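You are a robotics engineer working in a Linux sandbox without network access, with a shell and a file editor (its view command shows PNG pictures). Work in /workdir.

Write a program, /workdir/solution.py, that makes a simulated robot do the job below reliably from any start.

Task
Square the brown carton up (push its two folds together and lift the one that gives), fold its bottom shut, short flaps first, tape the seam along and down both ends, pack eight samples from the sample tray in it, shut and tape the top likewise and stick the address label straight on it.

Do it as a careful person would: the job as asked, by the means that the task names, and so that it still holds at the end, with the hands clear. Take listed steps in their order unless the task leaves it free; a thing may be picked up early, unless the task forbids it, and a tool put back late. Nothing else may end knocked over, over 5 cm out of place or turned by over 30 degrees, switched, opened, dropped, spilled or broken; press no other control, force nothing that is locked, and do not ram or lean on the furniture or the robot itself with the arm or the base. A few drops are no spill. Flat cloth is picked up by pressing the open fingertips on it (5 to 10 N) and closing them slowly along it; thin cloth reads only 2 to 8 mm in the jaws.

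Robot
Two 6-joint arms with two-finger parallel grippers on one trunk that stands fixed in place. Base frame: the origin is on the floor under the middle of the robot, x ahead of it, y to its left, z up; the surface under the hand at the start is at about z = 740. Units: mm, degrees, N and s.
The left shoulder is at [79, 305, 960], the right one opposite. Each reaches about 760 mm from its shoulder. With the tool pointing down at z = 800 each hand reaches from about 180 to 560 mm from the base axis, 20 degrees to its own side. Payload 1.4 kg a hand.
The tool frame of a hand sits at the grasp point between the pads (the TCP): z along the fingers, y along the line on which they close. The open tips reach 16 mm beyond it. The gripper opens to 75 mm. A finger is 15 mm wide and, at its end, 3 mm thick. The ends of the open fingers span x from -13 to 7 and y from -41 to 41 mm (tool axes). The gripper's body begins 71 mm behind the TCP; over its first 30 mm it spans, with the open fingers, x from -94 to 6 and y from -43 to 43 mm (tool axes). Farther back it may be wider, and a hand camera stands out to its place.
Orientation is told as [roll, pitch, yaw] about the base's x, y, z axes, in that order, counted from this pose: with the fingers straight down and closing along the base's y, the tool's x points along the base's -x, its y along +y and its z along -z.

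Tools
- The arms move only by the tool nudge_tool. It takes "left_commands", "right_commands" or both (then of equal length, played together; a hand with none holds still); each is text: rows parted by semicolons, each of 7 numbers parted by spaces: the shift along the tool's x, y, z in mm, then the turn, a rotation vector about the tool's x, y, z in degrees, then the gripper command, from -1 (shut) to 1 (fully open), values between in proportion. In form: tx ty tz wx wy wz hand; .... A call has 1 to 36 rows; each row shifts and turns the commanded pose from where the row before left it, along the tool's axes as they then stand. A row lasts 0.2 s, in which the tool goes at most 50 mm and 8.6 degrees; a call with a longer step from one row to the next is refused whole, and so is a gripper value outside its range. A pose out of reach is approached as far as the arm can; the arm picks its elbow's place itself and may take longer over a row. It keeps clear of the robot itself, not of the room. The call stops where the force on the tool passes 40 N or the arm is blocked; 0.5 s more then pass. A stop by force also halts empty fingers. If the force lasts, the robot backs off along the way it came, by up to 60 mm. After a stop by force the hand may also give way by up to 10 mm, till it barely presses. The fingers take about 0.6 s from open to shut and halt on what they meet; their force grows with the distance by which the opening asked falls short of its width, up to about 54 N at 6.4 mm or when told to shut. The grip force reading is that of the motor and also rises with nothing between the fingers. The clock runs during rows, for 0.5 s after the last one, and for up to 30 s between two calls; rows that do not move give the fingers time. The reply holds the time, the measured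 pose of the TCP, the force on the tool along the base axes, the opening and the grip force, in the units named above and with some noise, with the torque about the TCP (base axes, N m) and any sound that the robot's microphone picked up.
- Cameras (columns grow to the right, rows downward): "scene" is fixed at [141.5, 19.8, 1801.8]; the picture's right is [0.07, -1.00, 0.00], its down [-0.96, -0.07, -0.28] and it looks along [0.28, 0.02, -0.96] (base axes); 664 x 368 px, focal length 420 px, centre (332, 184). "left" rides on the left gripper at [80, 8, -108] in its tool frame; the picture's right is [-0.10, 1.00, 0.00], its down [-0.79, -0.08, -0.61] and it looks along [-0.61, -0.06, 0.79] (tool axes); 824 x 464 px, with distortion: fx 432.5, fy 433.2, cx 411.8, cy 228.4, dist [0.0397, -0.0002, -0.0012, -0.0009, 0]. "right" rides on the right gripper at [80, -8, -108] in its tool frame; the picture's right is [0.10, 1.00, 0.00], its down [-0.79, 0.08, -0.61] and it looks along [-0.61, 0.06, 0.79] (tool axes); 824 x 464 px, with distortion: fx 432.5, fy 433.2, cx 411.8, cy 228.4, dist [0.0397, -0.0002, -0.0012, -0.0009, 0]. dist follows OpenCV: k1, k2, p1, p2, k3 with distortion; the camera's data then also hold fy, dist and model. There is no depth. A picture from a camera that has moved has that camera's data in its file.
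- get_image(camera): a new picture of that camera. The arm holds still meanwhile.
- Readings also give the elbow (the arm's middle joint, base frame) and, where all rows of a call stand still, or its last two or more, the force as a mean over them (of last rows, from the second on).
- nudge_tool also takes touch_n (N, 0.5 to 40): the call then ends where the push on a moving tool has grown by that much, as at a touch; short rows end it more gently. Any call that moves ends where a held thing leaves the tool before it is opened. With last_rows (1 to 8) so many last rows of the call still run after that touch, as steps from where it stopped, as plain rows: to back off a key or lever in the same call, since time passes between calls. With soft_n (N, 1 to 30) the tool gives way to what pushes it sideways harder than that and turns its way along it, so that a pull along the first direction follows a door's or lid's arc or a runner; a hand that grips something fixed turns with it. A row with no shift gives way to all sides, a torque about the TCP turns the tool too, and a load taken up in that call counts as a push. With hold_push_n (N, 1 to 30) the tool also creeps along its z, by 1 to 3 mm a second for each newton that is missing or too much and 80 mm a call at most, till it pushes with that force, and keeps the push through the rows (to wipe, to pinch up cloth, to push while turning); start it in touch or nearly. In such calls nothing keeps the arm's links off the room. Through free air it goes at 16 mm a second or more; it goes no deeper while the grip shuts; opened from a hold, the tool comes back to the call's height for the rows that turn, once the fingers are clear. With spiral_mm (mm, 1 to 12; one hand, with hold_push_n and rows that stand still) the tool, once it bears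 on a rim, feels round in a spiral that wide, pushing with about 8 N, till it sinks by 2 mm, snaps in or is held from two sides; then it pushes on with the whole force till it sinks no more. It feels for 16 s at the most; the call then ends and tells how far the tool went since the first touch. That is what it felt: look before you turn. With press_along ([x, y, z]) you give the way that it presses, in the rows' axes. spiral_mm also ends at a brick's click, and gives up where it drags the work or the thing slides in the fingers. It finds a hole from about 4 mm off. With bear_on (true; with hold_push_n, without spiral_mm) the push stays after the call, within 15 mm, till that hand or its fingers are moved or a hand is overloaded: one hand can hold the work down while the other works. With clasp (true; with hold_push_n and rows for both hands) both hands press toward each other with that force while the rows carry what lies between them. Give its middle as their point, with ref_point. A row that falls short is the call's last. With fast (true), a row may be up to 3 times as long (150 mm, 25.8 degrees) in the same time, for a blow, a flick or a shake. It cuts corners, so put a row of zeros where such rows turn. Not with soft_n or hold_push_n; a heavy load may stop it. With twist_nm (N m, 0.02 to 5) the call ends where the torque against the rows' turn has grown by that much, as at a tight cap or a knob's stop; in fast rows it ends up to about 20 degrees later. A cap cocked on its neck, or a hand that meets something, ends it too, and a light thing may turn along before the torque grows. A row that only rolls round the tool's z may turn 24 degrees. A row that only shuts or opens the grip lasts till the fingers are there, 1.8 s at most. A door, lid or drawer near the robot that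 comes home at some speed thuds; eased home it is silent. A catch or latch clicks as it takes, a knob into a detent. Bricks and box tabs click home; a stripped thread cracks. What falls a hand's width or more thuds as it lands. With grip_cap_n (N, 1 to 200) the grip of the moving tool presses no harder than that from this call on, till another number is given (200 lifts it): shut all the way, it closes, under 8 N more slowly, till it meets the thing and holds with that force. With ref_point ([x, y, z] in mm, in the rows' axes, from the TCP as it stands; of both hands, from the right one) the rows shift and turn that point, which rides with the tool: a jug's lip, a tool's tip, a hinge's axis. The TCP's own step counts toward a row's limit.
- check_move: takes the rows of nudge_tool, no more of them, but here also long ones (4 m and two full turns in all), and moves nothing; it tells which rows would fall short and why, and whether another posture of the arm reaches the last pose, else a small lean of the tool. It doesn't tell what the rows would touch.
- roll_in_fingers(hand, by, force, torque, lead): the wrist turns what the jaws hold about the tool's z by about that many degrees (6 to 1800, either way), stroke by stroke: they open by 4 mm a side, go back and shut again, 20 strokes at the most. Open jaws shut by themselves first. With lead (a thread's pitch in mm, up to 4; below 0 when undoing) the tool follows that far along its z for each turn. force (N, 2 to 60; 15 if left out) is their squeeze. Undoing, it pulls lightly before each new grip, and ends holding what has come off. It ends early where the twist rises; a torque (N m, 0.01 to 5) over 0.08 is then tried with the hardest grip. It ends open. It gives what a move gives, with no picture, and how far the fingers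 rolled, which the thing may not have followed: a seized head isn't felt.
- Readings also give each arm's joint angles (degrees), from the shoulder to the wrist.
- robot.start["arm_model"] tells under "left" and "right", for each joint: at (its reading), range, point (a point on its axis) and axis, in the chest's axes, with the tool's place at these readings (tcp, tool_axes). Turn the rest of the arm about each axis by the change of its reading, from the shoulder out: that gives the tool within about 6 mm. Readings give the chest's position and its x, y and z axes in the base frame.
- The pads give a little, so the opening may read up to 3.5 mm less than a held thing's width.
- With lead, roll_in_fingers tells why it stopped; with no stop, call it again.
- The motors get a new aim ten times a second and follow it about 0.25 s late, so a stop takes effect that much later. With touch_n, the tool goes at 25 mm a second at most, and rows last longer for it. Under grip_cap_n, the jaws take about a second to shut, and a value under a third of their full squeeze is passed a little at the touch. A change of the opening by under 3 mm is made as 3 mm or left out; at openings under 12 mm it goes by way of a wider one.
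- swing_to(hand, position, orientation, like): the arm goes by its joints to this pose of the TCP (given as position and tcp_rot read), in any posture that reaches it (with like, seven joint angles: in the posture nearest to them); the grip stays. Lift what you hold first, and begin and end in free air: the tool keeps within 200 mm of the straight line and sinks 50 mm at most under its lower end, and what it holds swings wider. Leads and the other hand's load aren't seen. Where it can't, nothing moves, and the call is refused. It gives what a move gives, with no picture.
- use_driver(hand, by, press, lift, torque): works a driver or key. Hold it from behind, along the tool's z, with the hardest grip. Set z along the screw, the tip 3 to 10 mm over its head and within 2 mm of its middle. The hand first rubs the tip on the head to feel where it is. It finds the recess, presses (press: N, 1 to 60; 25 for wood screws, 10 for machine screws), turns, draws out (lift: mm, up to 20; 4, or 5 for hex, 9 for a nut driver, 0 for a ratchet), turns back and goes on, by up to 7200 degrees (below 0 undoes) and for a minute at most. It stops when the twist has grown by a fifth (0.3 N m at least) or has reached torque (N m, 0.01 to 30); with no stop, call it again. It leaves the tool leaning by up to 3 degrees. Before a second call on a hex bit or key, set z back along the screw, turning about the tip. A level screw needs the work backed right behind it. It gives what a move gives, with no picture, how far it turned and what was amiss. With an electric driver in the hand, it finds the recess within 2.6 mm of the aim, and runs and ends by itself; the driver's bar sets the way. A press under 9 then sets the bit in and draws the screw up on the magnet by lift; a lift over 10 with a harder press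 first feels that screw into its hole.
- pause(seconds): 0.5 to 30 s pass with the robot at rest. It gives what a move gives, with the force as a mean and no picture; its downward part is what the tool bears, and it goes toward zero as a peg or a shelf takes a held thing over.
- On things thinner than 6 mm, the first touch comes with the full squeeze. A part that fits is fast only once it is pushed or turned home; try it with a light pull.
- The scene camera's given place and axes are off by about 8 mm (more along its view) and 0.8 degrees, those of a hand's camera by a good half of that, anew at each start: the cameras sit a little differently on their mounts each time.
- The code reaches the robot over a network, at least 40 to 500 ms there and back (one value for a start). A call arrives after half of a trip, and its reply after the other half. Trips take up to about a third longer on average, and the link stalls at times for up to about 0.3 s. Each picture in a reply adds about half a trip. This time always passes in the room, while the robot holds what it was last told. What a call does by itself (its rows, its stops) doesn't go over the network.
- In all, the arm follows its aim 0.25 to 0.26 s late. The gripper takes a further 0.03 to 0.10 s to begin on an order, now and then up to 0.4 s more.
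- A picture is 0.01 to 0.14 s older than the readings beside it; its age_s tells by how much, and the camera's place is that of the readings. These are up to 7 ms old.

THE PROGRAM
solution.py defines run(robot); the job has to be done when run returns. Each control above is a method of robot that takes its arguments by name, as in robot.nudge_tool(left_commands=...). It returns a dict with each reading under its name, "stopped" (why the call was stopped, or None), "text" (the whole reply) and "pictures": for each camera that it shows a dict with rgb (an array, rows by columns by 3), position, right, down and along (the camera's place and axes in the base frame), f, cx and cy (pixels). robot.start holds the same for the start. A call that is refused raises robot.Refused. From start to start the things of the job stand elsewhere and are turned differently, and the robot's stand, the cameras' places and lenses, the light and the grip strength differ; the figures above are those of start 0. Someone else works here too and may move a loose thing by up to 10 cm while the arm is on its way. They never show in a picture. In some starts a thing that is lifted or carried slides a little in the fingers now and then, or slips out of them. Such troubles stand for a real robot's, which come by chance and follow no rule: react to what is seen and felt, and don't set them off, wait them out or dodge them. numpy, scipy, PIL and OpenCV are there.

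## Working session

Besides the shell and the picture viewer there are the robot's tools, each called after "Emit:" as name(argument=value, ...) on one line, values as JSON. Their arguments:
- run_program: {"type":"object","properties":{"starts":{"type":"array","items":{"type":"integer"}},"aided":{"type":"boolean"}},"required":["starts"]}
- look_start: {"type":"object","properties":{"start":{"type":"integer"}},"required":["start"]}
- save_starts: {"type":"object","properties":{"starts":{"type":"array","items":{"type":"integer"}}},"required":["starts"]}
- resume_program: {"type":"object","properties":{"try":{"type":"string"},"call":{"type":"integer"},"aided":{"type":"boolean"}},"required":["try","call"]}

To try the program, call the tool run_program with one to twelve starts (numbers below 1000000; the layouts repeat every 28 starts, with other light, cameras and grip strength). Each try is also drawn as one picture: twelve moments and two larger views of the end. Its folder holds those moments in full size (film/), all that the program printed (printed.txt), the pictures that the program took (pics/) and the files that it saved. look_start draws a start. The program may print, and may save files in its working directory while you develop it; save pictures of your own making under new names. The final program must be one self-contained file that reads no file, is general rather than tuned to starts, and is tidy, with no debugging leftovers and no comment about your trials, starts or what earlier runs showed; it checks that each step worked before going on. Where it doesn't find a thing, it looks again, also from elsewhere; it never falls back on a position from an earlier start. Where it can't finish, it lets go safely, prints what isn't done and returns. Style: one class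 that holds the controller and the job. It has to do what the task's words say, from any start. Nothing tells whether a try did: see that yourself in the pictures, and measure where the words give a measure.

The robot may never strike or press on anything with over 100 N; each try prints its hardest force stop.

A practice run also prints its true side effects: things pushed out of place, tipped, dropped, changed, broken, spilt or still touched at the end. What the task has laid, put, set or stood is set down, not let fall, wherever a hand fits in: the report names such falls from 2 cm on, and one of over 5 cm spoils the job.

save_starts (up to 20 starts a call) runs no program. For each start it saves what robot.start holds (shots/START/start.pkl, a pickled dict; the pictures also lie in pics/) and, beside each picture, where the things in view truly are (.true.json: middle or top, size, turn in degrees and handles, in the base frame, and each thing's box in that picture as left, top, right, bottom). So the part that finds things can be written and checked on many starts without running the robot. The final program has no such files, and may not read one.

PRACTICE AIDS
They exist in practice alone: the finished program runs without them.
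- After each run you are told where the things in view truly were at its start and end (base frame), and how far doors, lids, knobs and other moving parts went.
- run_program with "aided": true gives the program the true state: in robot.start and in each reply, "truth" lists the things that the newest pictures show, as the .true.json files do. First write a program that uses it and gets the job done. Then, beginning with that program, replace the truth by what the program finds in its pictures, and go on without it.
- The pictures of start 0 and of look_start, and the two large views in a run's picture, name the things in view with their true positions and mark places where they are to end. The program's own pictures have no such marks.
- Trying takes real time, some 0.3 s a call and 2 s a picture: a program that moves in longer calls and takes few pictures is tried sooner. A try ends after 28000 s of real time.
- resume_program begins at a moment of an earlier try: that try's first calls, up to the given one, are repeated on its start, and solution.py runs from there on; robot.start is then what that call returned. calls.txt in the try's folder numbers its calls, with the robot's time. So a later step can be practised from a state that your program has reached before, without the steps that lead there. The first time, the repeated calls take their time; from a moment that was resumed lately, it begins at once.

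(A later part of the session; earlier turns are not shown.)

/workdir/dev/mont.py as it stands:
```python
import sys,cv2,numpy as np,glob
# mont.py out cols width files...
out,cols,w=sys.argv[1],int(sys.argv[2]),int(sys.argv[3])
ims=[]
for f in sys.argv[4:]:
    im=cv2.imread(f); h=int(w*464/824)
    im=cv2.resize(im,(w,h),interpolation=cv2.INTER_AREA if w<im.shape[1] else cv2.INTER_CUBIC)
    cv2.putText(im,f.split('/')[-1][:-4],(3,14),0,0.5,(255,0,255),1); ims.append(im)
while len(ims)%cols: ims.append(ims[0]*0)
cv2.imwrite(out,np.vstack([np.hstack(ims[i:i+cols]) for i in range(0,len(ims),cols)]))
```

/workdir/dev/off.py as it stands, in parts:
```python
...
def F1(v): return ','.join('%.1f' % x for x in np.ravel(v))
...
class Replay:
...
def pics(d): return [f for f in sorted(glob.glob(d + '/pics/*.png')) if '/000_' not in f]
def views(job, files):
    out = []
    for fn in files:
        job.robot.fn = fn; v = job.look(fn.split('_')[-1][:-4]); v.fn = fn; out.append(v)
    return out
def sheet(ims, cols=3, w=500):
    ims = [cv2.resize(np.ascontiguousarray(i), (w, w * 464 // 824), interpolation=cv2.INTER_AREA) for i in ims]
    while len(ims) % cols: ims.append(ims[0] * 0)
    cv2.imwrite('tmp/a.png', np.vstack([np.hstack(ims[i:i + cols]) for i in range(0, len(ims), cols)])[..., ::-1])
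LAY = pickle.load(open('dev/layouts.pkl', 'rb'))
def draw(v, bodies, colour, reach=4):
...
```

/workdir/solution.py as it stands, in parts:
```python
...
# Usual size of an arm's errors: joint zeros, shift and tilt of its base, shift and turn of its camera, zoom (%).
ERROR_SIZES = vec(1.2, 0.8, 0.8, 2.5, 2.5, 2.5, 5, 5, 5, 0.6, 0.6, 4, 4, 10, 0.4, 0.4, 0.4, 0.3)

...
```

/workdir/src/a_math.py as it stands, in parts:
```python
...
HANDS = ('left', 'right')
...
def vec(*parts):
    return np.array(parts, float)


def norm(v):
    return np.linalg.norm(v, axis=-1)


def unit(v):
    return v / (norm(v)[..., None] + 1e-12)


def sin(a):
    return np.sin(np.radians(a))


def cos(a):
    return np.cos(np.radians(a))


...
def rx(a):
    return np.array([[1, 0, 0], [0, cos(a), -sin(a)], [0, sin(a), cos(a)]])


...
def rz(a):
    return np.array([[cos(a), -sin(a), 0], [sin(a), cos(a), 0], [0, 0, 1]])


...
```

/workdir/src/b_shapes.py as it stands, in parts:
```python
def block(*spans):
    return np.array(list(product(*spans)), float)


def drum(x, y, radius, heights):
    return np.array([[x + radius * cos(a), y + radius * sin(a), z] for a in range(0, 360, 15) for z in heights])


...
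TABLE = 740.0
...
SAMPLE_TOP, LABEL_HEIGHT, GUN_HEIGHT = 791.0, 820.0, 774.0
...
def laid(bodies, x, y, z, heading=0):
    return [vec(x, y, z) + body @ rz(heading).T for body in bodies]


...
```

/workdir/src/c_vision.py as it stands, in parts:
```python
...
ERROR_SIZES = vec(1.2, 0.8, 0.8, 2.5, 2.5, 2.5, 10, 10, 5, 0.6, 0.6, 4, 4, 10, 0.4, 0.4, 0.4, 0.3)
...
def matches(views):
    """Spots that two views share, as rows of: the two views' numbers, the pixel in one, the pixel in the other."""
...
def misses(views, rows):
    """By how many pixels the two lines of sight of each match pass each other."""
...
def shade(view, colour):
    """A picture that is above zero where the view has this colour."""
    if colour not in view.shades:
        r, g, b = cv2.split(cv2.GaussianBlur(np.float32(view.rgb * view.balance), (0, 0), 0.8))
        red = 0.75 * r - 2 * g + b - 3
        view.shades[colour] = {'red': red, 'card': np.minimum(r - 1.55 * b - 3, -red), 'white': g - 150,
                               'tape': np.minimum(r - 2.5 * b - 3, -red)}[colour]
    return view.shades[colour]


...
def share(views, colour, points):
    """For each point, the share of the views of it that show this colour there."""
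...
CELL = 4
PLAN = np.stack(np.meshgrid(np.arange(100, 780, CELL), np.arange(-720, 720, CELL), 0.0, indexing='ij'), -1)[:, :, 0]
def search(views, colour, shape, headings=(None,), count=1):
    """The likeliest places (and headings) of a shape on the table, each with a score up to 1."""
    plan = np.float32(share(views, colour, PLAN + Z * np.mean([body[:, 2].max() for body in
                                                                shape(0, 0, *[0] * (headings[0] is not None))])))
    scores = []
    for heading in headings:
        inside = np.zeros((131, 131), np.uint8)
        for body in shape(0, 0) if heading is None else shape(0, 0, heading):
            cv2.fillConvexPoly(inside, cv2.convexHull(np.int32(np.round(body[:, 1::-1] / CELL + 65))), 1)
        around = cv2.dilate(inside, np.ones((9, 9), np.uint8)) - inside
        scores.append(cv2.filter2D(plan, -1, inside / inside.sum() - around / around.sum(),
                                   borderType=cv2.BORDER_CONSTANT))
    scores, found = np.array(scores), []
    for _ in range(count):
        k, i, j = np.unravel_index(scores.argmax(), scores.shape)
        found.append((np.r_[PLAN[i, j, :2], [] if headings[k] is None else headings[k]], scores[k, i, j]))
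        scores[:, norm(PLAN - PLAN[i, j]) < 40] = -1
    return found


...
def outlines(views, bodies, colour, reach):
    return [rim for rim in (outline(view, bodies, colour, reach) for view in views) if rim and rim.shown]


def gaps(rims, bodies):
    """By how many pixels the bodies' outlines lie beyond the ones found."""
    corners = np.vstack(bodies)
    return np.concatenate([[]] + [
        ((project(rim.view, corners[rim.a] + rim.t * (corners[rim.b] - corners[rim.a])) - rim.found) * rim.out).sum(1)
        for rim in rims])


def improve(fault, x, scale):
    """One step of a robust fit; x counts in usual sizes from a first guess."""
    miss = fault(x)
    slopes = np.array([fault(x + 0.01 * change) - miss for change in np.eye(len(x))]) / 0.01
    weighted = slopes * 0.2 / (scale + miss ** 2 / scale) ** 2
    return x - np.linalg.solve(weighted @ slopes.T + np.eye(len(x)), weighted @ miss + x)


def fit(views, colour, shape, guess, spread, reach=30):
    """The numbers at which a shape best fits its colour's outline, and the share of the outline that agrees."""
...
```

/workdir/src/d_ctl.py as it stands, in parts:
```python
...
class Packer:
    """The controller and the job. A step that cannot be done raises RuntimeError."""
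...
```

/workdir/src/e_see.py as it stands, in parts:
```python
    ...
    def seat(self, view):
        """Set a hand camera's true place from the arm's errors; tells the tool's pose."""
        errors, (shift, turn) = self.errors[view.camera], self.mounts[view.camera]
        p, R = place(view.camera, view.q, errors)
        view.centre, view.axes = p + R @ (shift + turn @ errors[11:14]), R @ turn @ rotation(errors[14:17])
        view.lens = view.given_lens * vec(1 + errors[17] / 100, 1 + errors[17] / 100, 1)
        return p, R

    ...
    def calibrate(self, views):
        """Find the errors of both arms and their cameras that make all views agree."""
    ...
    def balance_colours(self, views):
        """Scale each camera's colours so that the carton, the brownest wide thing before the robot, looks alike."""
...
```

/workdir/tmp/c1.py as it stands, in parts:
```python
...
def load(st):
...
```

View /workdir/tmp/a.png

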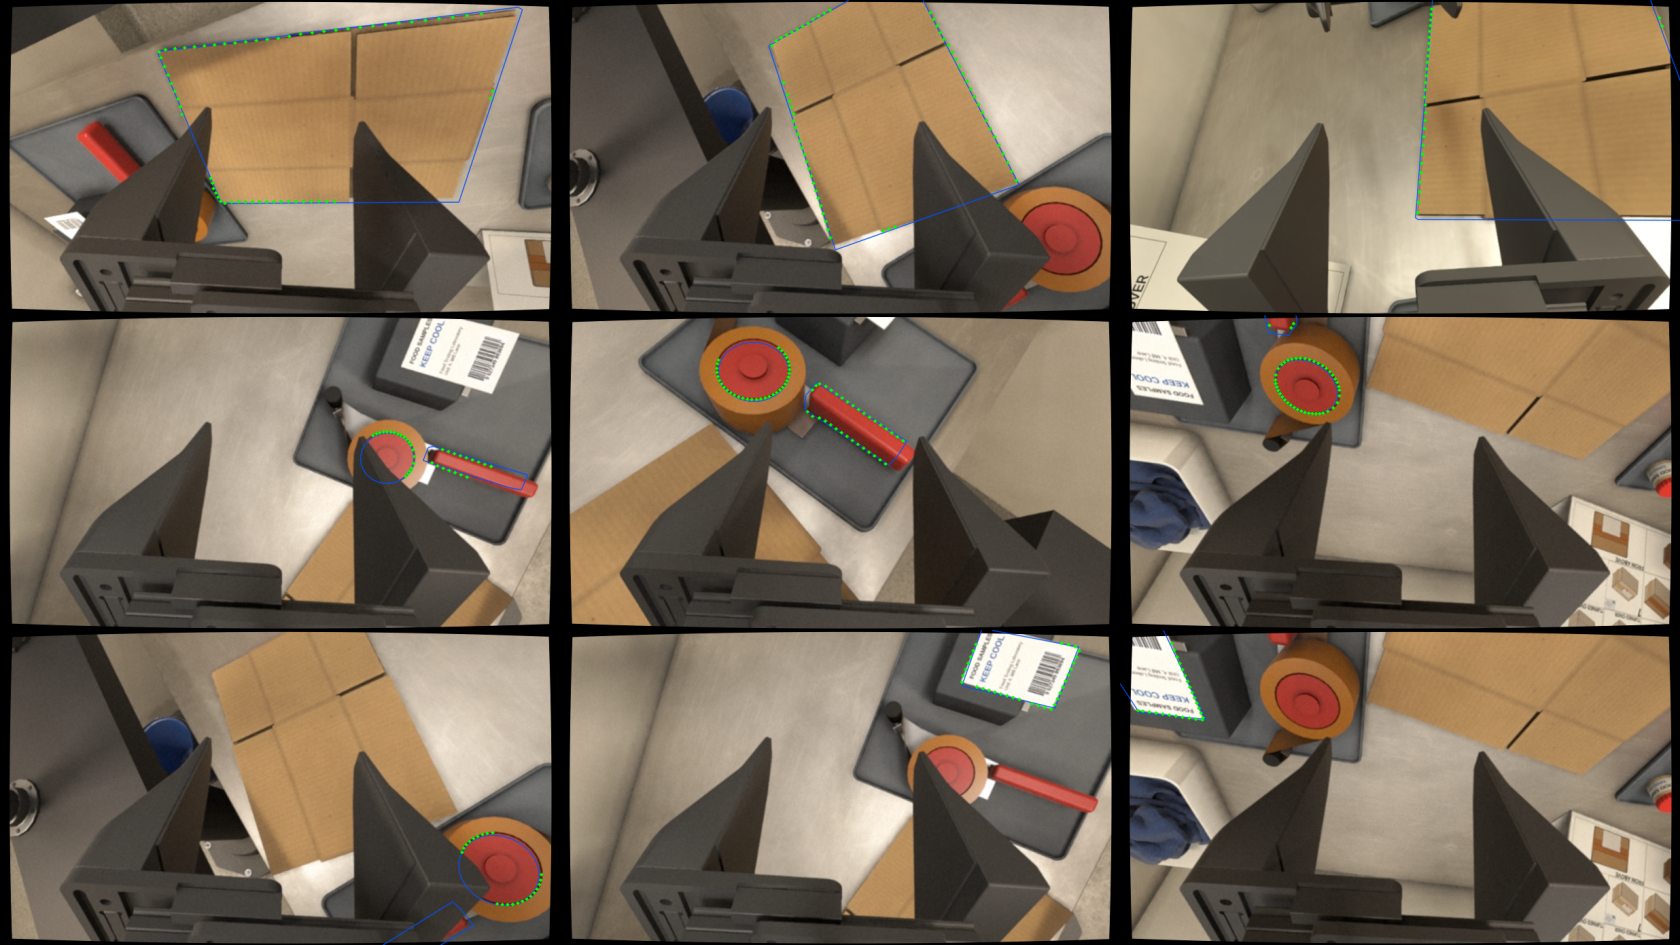

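```bash
cd /workdir; sed -i 's/2.5, 2.5, 2.5, 5, 5, 5, 0.6, 0.6/2.5, 2.5, 2.5, 10, 10, 5, 0.6, 0.6/' src/c_vision.py
cat > tmp/t.py <<'E'
exec(open('/workdir/dev/off.py').read())
def flat2(x,y,h,a,b): return laid([block((-a,a),(-b,b),(1,8))],x,y,TABLE,h)
def gun2(x,y,h,x0,x1,w,z0,z1,r,z): return laid([block((x0,x1),(-17-w,-17+w),(z0,z1)),drum(22,9,r,(z,))],x,y,GUN_HEIGHT,h)
def caps2(r,dz,*xy): return [drum(x,y,r,(791-dz,791)) for x,y in np.reshape(xy,(-1,2))]
def lab2(x,y,h,a,b,z): return laid([block((-a,a),(-b,b),(0,))],x,y,z,h)
for d in sorted(glob.glob('runs/055*')):
    job=Packer(Replay(d)); V=views(job,pics(d)); l=LAY[int(d.split('start')[1])]; t=time.time(); W=V[:-1]; n=job.calibrate(W); job.balance_colours(V); rows=matches(W)
    J=np.array([x['centre'] if isinstance(x,dict) else x for x in l['samples']])[:,:2]
    S=[p for p,s in search(V,'red',cap_shape,count=14) if norm(J-p).min()<32]; S=[fit(W,'red',cap_shape,p,vec(10,10),14)[0] for p in S]
    T=[('red',caps2,np.r_[22.3,9,np.ravel(S)])]
    for col,sh,s2,hs,ex in (('card',flat_shape,flat2,range(45,136,5),(185,131)),('red',gun_shape,gun2,range(-60,61,6),(-160,-40,10,-12,14,36,27)),('white',label_shape,lab2,range(-30,31,10),(57,38,820))):
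        T.append((col,s2,np.r_[fit(W,col,sh,search(V,col,sh,hs)[0][0],vec(10,10,5),20)[0],ex]))
    cut=np.cumsum([36]+[len(g) for _,_,g in T]); x=np.r_[np.ravel([job.errors[h]/ERROR_SIZES for h in HANDS]),np.zeros(cut[-1]-36)]
    def bodies(x): return [s(*g+5*y) for (_,s,g),y in zip(T,np.split(x,cut[:-1])[1:])]
    def fault(x):
        job.errors=dict(zip(HANDS,x[:36].reshape(2,-1)*ERROR_SIZES)); [job.seat(v) for v in W]
        return np.concatenate([misses(W,near)]+[0.5*gaps(r,b) for r,b in zip(rims,bodies(x))])
    for reach,sc in ((16,4),(10,2),(6,1),(4,.6),(4,.6)):
        near=rows[abs(misses(W,rows))<4*sc]; rims=[outlines(W,b,c,reach) for b,(c,_,_) in zip(bodies(x),T)]; x=improve(fault,x,sc); r=fault(x)
    P=[g+5*y for (_,s,g),y in zip(T,np.split(x,cut[:-1])[1:])]
    print(d[-2:],'inl',n,(abs(misses(W,rows))<1).sum(),'gaps',['%d:%.2f'%(len(g),np.median(abs(g))) for g in [gaps(r,b) for r,b in zip(rims,bodies(x))]],'cap',F1(P[0][:2]),*[F1(p[3:]) for p in P[1:]],'t%.0f'%(time.time()-t))
    lab=vec(*l['address label']['centre'][:2]); c=l['brown carton']; cc=vec(*c['centre'])+rz(c['yaw'])@vec(75,0,0); C=P[0][2:].reshape(-1,2)
    A=np.vstack([C,P[1][:2],P[3][:2],P[2][:2]]); B=np.vstack([[J[norm(J-p).argmin()] for p in C],cc[:2],lab,lab+[-9,146]])
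    f=lambda y:(A-[400,0])@rz(y[2])[:2,:2].T+y[:2]+[400,0]-B; y=least_squares(lambda y:f(y)[:-1].ravel(),np.zeros(3)).x; e=f(y)
    print('    gauge',F1(y),'caps rms',F1(e[:-3].std(0)),'flat',F1([*e[-3],P[1][2]+y[2]-c['yaw']-180]),'label',F1([*e[-2],P[3][2]+y[2]]),'gun',F1([*e[-1],P[2][2]+y[2]]))
    for h in HANDS: print('   ',F1(job.errors[h]))
    pickle.dump(job.errors,open(d+'/errors.pkl','wb'))
E
python3 tmp/t.py
```

```text
16 inl 1288 1294 gaps ['1349:0.32', '910:1.18', '786:0.52', '318:0.46'] cap 22.7,9.6 182.8,131.7 -165.9,-36.9,10.5,-18.5,11.3,37.4,21.4 56.9,37.8,816.5 t15
    gauge 9.6,-6.1,0.1 caps rms 11.5,3.1 flat -1.6,-1.6,0.5 label 1.2,-1.3,0.4 gun 14.1,-0.8,0.8
    -0.9,-0.3,0.8,2.6,-0.4,1.1,3.5,1.5,-2.9,-0.0,-0.8,1.6,-1.3,-2.1,0.1,-0.3,-0.3,-0.1
    -0.1,-0.4,-0.1,-0.2,-1.6,0.4,-9.5,-1.7,-3.9,0.3,-0.4,0.8,-1.5,-5.1,0.4,0.0,0.0,-0.2
22 inl 1563 1605 gaps ['1914:0.41', '765:1.14', '398:0.34', '197:0.41'] cap 22.6,9.2 183.7,131.9 -163.6,-39.9,10.6,-17.0,12.5,37.4,22.5 57.7,38.6,817.0 t14
    gauge 16.0,6.4,0.6 caps rms 0.4,0.3 flat -0.0,-2.3,0.0 label 0.1,-1.3,0.2 gun 13.7,0.2,0.5
    0.3,-0.0,0.6,0.1,-0.7,1.5,-9.3,-0.6,1.8,0.2,-0.7,-0.2,-1.1,-1.5,-0.0,0.6,0.4,-0.1
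    -0.6,-0.6,-0.0,5.8,0.5,-2.8,5.4,-1.0,-6.5,0.2,-0.0,-2.9,1.7,4.5,-0.1,0.1,0.1,0.2
t3 inl 573 653 gaps ['1431:0.33', '749:1.27', '767:0.40', '316:0.36'] cap 22.6,9.7 183.1,131.6 -166.4,-40.1,10.5,-17.4,12.8,37.3,22.0 57.2,38.1,818.0 t13
    gauge 12.5,-1.3,-0.2 caps rms 0.4,0.5 flat -0.3,-0.9,0.6 label 0.5,0.1,0.2 gun 14.5,0.5,0.4
    -0.1,0.1,0.9,4.0,-0.1,-0.1,7.9,1.3,-2.6,0.3,-1.1,-3.0,-2.6,-5.6,0.2,-0.1,0.0,-0.1
    0.5,-0.3,0.4,-1.4,0.0,-2.7,-12.0,-0.8,-1.3,0.3,-0.6,-2.0,-1.2,8.2,0.3,0.1,0.0,-0.2
t4 inl 1575 1532 gaps ['1513:0.34', '810:0.82', '413:0.42', '201:0.26'] cap 22.6,9.6 183.5,131.7 -162.5,-40.3,10.5,-18.0,11.8,37.3,21.7 57.6,38.5,816.0 t13
    gauge -3.0,0.6,0.2 caps rms 0.3,0.4 flat 0.3,-2.4,0.2 label 0.0,-1.0,-0.0 gun 13.7,0.5,0.5
    0.5,-0.5,0.3,-3.6,1.2,2.1,-7.2,-1.0,3.3,0.3,-0.1,-0.0,-7.3,-15.4,-0.1,0.2,0.1,-0.2
    -0.2,0.0,0.1,-0.8,-0.1,2.2,0.3,-2.7,-2.0,0.3,-0.7,-2.7,-2.6,4.6,0.4,-0.3,-0.1,0.0
t7 inl 821 1133 gaps ['1291:0.36', '645:0.90', '584:0.46', '260:0.28'] cap 22.6,9.6 183.9,131.2 -164.3,-40.0,10.5,-16.7,14.0,37.2,21.5 57.2,38.2,816.9 t13
    gauge 6.5,6.1,0.8 caps rms 0.3,0.6 flat -0.2,-2.5,-0.5 label 0.2,1.1,0.0 gun 14.4,1.6,0.3
    0.5,-0.1,0.6,-4.4,-0.6,1.9,-15.3,-1.8,5.2,0.4,-0.4,-4.4,-2.0,4.5,-0.3,-0.3,-0.1,0.1
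    -0.8,0.4,0.2,2.2,-0.5,0.9,1.1,-4.6,-4.2,0.3,-1.0,3.3,-3.2,7.9,-0.1,0.0,-0.0,-0.0
t8 inl 1277 1306 gaps ['1864:0.47', '811:1.43', '478:0.39', '126:0.96'] cap 22.7,9.0 184.1,131.5 -165.6,-38.9,10.5,-17.3,12.6,37.2,22.1 57.8,38.6,818.8 t13
    gauge 5.5,-0.8,-0.1 caps rms 0.3,0.1 flat 0.6,-1.6,0.8 label -0.3,4.5,5.2 gun 14.6,0.2,0.3
    0.3,0.4,0.2,-0.0,1.6,1.2,-4.3,-3.2,0.4,0.1,-1.1,-2.0,0.7,5.7,-0.2,0.4,0.3,0.1
    0.3,-0.4,0.2,-0.7,1.4,-3.2,-6.0,2.9,-1.6,0.3,-0.5,-2.3,3.1,-4.6,-0.1,-0.1,-0.1,-0.1
```

```bash
cd /workdir; python3 - <<'E'
import pickle
L=pickle.load(open('dev/layouts.pkl','rb'))[25]
for k in L:
    if 'carton' in k: print(k,L[k].get('size'),L[k].get('centre'))
p='src/b_shapes.py'; s=open(p).read()
s=s[:s.index('TABLE = ')]+'''TABLE, SAMPLE_TOP, LABEL_HEIGHT, GUN_HEIGHT = 740.0, 791.0, 820.0, 774.0
# The carton: half its inner length and width, half its height between the long flaps' creases, a flap, the board.
LONG, WIDE, TALL, FLAP, BOARD = 110.0, 75.0, 56.0, 75.0, 3.5
# The tape gun as it lies, from its middle, with x toward its roller.
HANDLE, ROLLER = vec(-93, -17, 0), vec(140, -50, 0)


def laid(bodies, x, y, z, heading):
    return [vec(x, y, z) + body @ rz(heading).T for body in bodies]


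def cap_shape(x, y):
    return [drum(x, y, 22.6, (SAMPLE_TOP - 9.5, SAMPLE_TOP))]


def label_shape(x, y, heading, z=LABEL_HEIGHT):
    return laid([block((-57, 57), (-38, 38), (0,))], x, y, z, heading)


def gun_shape(x, y, heading):
    """The gun's red parts: its handle and the hub of its roll."""
    return laid([block((-151, -26), (-27.5, -6.5), (-15, 15)), drum(36, 9, 37.3, (25,))], x, y, GUN_HEIGHT, heading)


def boards(corner, upper=(0, 0, 0, 0), lower=(0, 0, 0, 0)):
    """The carton about its middle, x along its length. Its flaps' angles go: right, far end, left, near end."""
    corners = block((-1, 1), (-1, 1))[[0, 2, 3, 1]] @ [LONG * X, WIDE * rz(corner) @ X]
    parts = []
    for k, ends in enumerate(np.stack([corners, np.roll(corners, -1, 0)], 1)):
        along = unit(ends[1] - ends[0])
        out = np.cross(along, Z)
        middle, half = ends.mean(0) + BOARD / 2 * out, norm(ends[1] - ends[0]) / 2
        parts.append(middle + block((-half, half), (-BOARD / 2, BOARD / 2), (-TALL, TALL)) @ [along, out, Z])
        for up, angle in ((Z, upper[k]), (-Z, lower[k])):
            axes = [along, cos(angle) * out + sin(angle) * up, cos(angle) * up - sin(angle) * out]
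            parts.append(middle + (TALL - k % 2 * BOARD) * up
                         + block((2 - half, half - 2), (-BOARD / 2, BOARD / 2), (0, FLAP)) @ axes)
    return parts


def lying_shape(x, y, heading, corner=2):
    """The open carton on a long wall, whose middle is at x, y. The heading is the way in which it leans."""
    return laid([(part + WIDE * rz(corner) @ X) @ rx(90).T for part in boards(corner)], x, y, TABLE + BOARD, heading)
'''
open(p,'w').write(s)
p='src/c_vision.py'; s=open(p).read()
s=s.replace("""'tape': np.minimum(r - 2.5 * b - 3, -red)}[colour]""","""'tape': np.minimum(r - 2.5 * b - 3, -red), 'tray': np.minimum(1.1 * b - r, 140 - g)}[colour]""")
s=s.replace("np.zeros((131, 131), np.uint8)","np.zeros((161, 161), np.uint8)").replace("/ CELL + 65","/ CELL + 80")
open(p,'w').write(s)
E
cat > tmp/t.py <<'E'
exec(open('/workdir/dev/off.py').read())
ims=[]
for d in sorted(glob.glob('runs/055*')):
    job=Packer(Replay(d)); job.errors=pickle.load(open(d+'/errors.pkl','rb')); V=views(job,pics(d)); job.balance_colours(V)
    ims.append(np.uint8(255*np.dstack([share(V[:-1],c,PLAN+z*Z) for c,z in (('red',791),('card',748),('tray',748))]))[::-1,::-1])
sheet(ims,3,480)
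E
python3 tmp/t.py
```

```text
brown carton [220.0, 111.0, 4.0] [400.0, -1.0, 742.0]
brown carton inside [208.0, 138.0] None
brown carton front bottom flap None [306.0, -1.0, 742.0]
brown carton left bottom flap None [310.0, 34.0, 748.0]
brown carton back bottom flap None [306.0, -151.0, 751.0]
brown carton left wall None [400.0, 34.0, 748.0]
```

View /workdir/tmp/a.png

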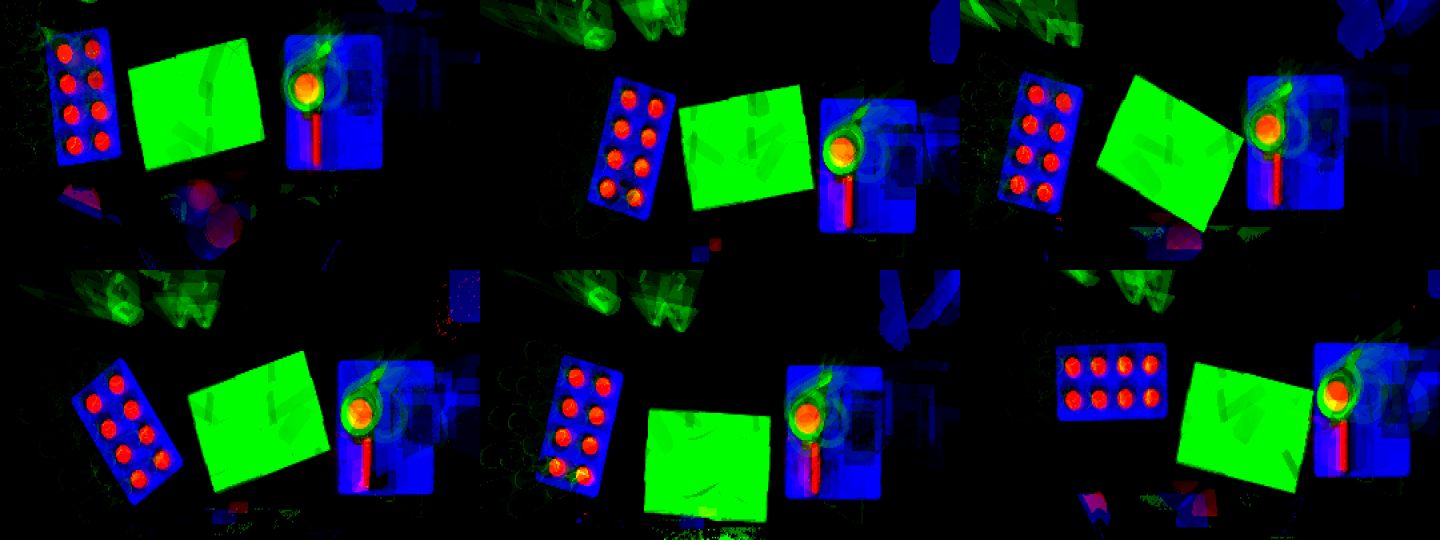

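```bash
cd /workdir; for r in 020 024 026; do echo "## $r"; sed -n '/^def run/,$p' runs/${r}_start25/solution.py | cut -c1-260; done; cut -c1-150 runs/020_start25/log.txt | head -30; python3 dev/mont.py tmp/a.png 3 500 $(ls runs/018_start25/pics/*.png | tail -4 | head -3) $(ls runs/020_start25/pics/*.png | tail -3)
```

```text
## 020
def run(robot):
    c = Ctl(robot); c.pic('scene')
    y = 126
    def C(th, pre=0): return y - 220 - (150 - pre) * np.cos(np.radians(th)), 743.5 + (150 - pre) * np.sin(np.radians(th))
    y -= 90
    c.go(left=L(y, 742, 25, 6), right=Rr(*C(70, 1), 20, 4), step=8); c.say(c.ang()); c.tr(['left wall'])
    for th in (85, 100): c.go(left=L(y, 742, 28, 4), right=Rr(*C(th, 3), 15, 2), step=8); c.say(c.ang())
    c.go(left=[L(y + 15, 760, 28), L(y + 40, 930, 28), L(y + 200, 930, 0)]); c.say(c.ang()); c.tr(['left wall'])
    c.go(right=[Rr(*C(th, 2), 10) for th in (110, 120)], step=8); c.say(c.ang())
    c.go(right=[Rr(*C(th, 2), 10) for th in (128, 135)], step=8); c.say(c.ang()); c.tr(['left wall'])
    c.pic('scene')
    c.go(right=[Rr(*C(th, -4), 10) for th in (125, 115, 105, 95, 85, 75, 65)], step=5); c.say(c.ang())
    c.go(right=Rr(y - 240, 930, 10)); c.say(c.ang()); c.tr(['left wall'])
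    c.pic('scene')
## 024
def run(robot):
    c = Ctl(robot)
    def both(W, **kw): return c.go(**{h: [clasp(h, *w, at=(0, 12)) for w in W] for h in ('left', 'right')}, **kw)
    def st(): c.say(c.ang(), c.flaps()); c.tr(['carton', 'wall'])
    cen = V(396, -85, 818); E = np.eye(3); c.quiet = True
    c.jgo(**{h: clasp(h, cen + V(0, 0, 130), E, -20, 25) for h in ('left', 'right')})
    both([(cen, E, -20, 15)]); c.pic('scene')
    both([(cen, E, -20, 0, 7)], step=8); st()
    cen = V(480, -60, 818); p = -68
    both([(cen, E, -20, 0, 7), (cen, E, -20, 15), (cen, E, p, 15)], step=15); c.quiet = False
    both([(cen, E, p, 0, 7)], step=8); st()
    both([(cen + V(0, 0, 15), E, p, 0, 7)] + [(V(480 - a, -60 + a * 0.3, 750 + 130 * np.sin(np.radians(a)) + 78 * np.cos(np.radians(a))), ry(a), p, 0, 7) for a in range(10, 91, 10)], step=15, turn=5); c.pic('scene'); st()
    both([(V(390, -33, 868), ry(90), p, 0, 7)], step=4); st()
    both([(V(390, -33, 868), ry(90), p, 20, 0)], step=8); st()
    c.pic('right'); c.pic('left'); c.pic('scene', ['carton'])
## 026
def run(robot):
    c = Ctl(robot); c.quiet = True
    HG = {'left': V(399, 79, 923), 'right': V(422, -139, 923 - 3.7)}
    def P(h, a, r=52, off=4, lean=38):
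        s = -1 if h == 'left' else 1; k = np.radians(lean); a = np.radians(a)
        R = ry(-5) @ frame(V(0, s * np.sin(k), -np.cos(k)), x=V(0, -s, -1))
        return (HG[h] + V(0, s * (r * np.sin(a) - off * np.cos(a)), r * np.cos(a) + off * np.sin(a)) - R @ V(-3, 0, 16), R, -1)
    def both(A, **k): return c.go(**{h: [P(h, a, **k) for a in A] for h in HG}, step=8)
    def both(A, **k): return c.go(**{h: [P(h, a, lean=np.interp(a, [110, 140, 175], [38, 25, 3]), **k) for a in A] for h in HG}, step=8, turn=3)
    c.pic('scene')
    for top, wait in ((140, 25), (140, 0), (155, 0), (170, 0), (182, 0)):
        both(np.linspace(50, top, 10)); c.say(top, c.flaps(), c.ang(), I(c.force('left')), I(c.force('right')))
        if wait: c.r = c.robot.pause(seconds=wait)
        both(np.linspace(top, 50, 10)); c.say('  rel', c.flaps(), c.ang())
    c.tr(['wall']); c.pic('scene'); c.pic('right')
#18 l 385,41,758 -27,-1,-1 e -2,11,-6 3,0,0 F -2,4,0 w0 
#18 r 382,-236,897 22,1,0 e -1,-3,0 -1,0,0 F 0,-3,5 w0 
74.0
      T left wall:399,15,819 74.0
#19 l 384,42,756 -29,0,0 e -1,6,-4 2,0,0 F 4,2,1 w0 
#19 r 383,-200,904 17,0,0 e -1,-2,2 0,0,0 F -3,-4,7 w0 
87.0
#20 l 385,45,756 -29,0,1 e 0,9,-4 2,0,1 F 0,6,-1 w0 
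#20 r 381,-167,902 15,0,0 e -3,-7,2 -2,0,0 F -2,-5,6 w0 
102.8
#21 l 383,238,946 0,0,0 e 0,-1,0 0,0,0 F 2,-1,1 w0 
103.4
      T
#22 r 382,-115,884 11,0,0 e -1,1,1 1,0,0 F 2,1,3 w0 
122.8
#23 r 382,-89,864 9,0,0 e -1,-4,4 -1,0,0 F -2,-5,10 w0 
135.0
      T
#25 r 383,-229,903 10,0,0 e 0,0,-1 0,0,0 F 2,0,0 w0 
#26 r 382,-254,895 10,0,0 e -1,1,0 0,0,0 F 1,0,1 w0 
82.5
#27 r 383,-209,939 10,0,0 e 0,1,-3 0,0,0 F -1,-1,-1 w0 
82.5
      T
```

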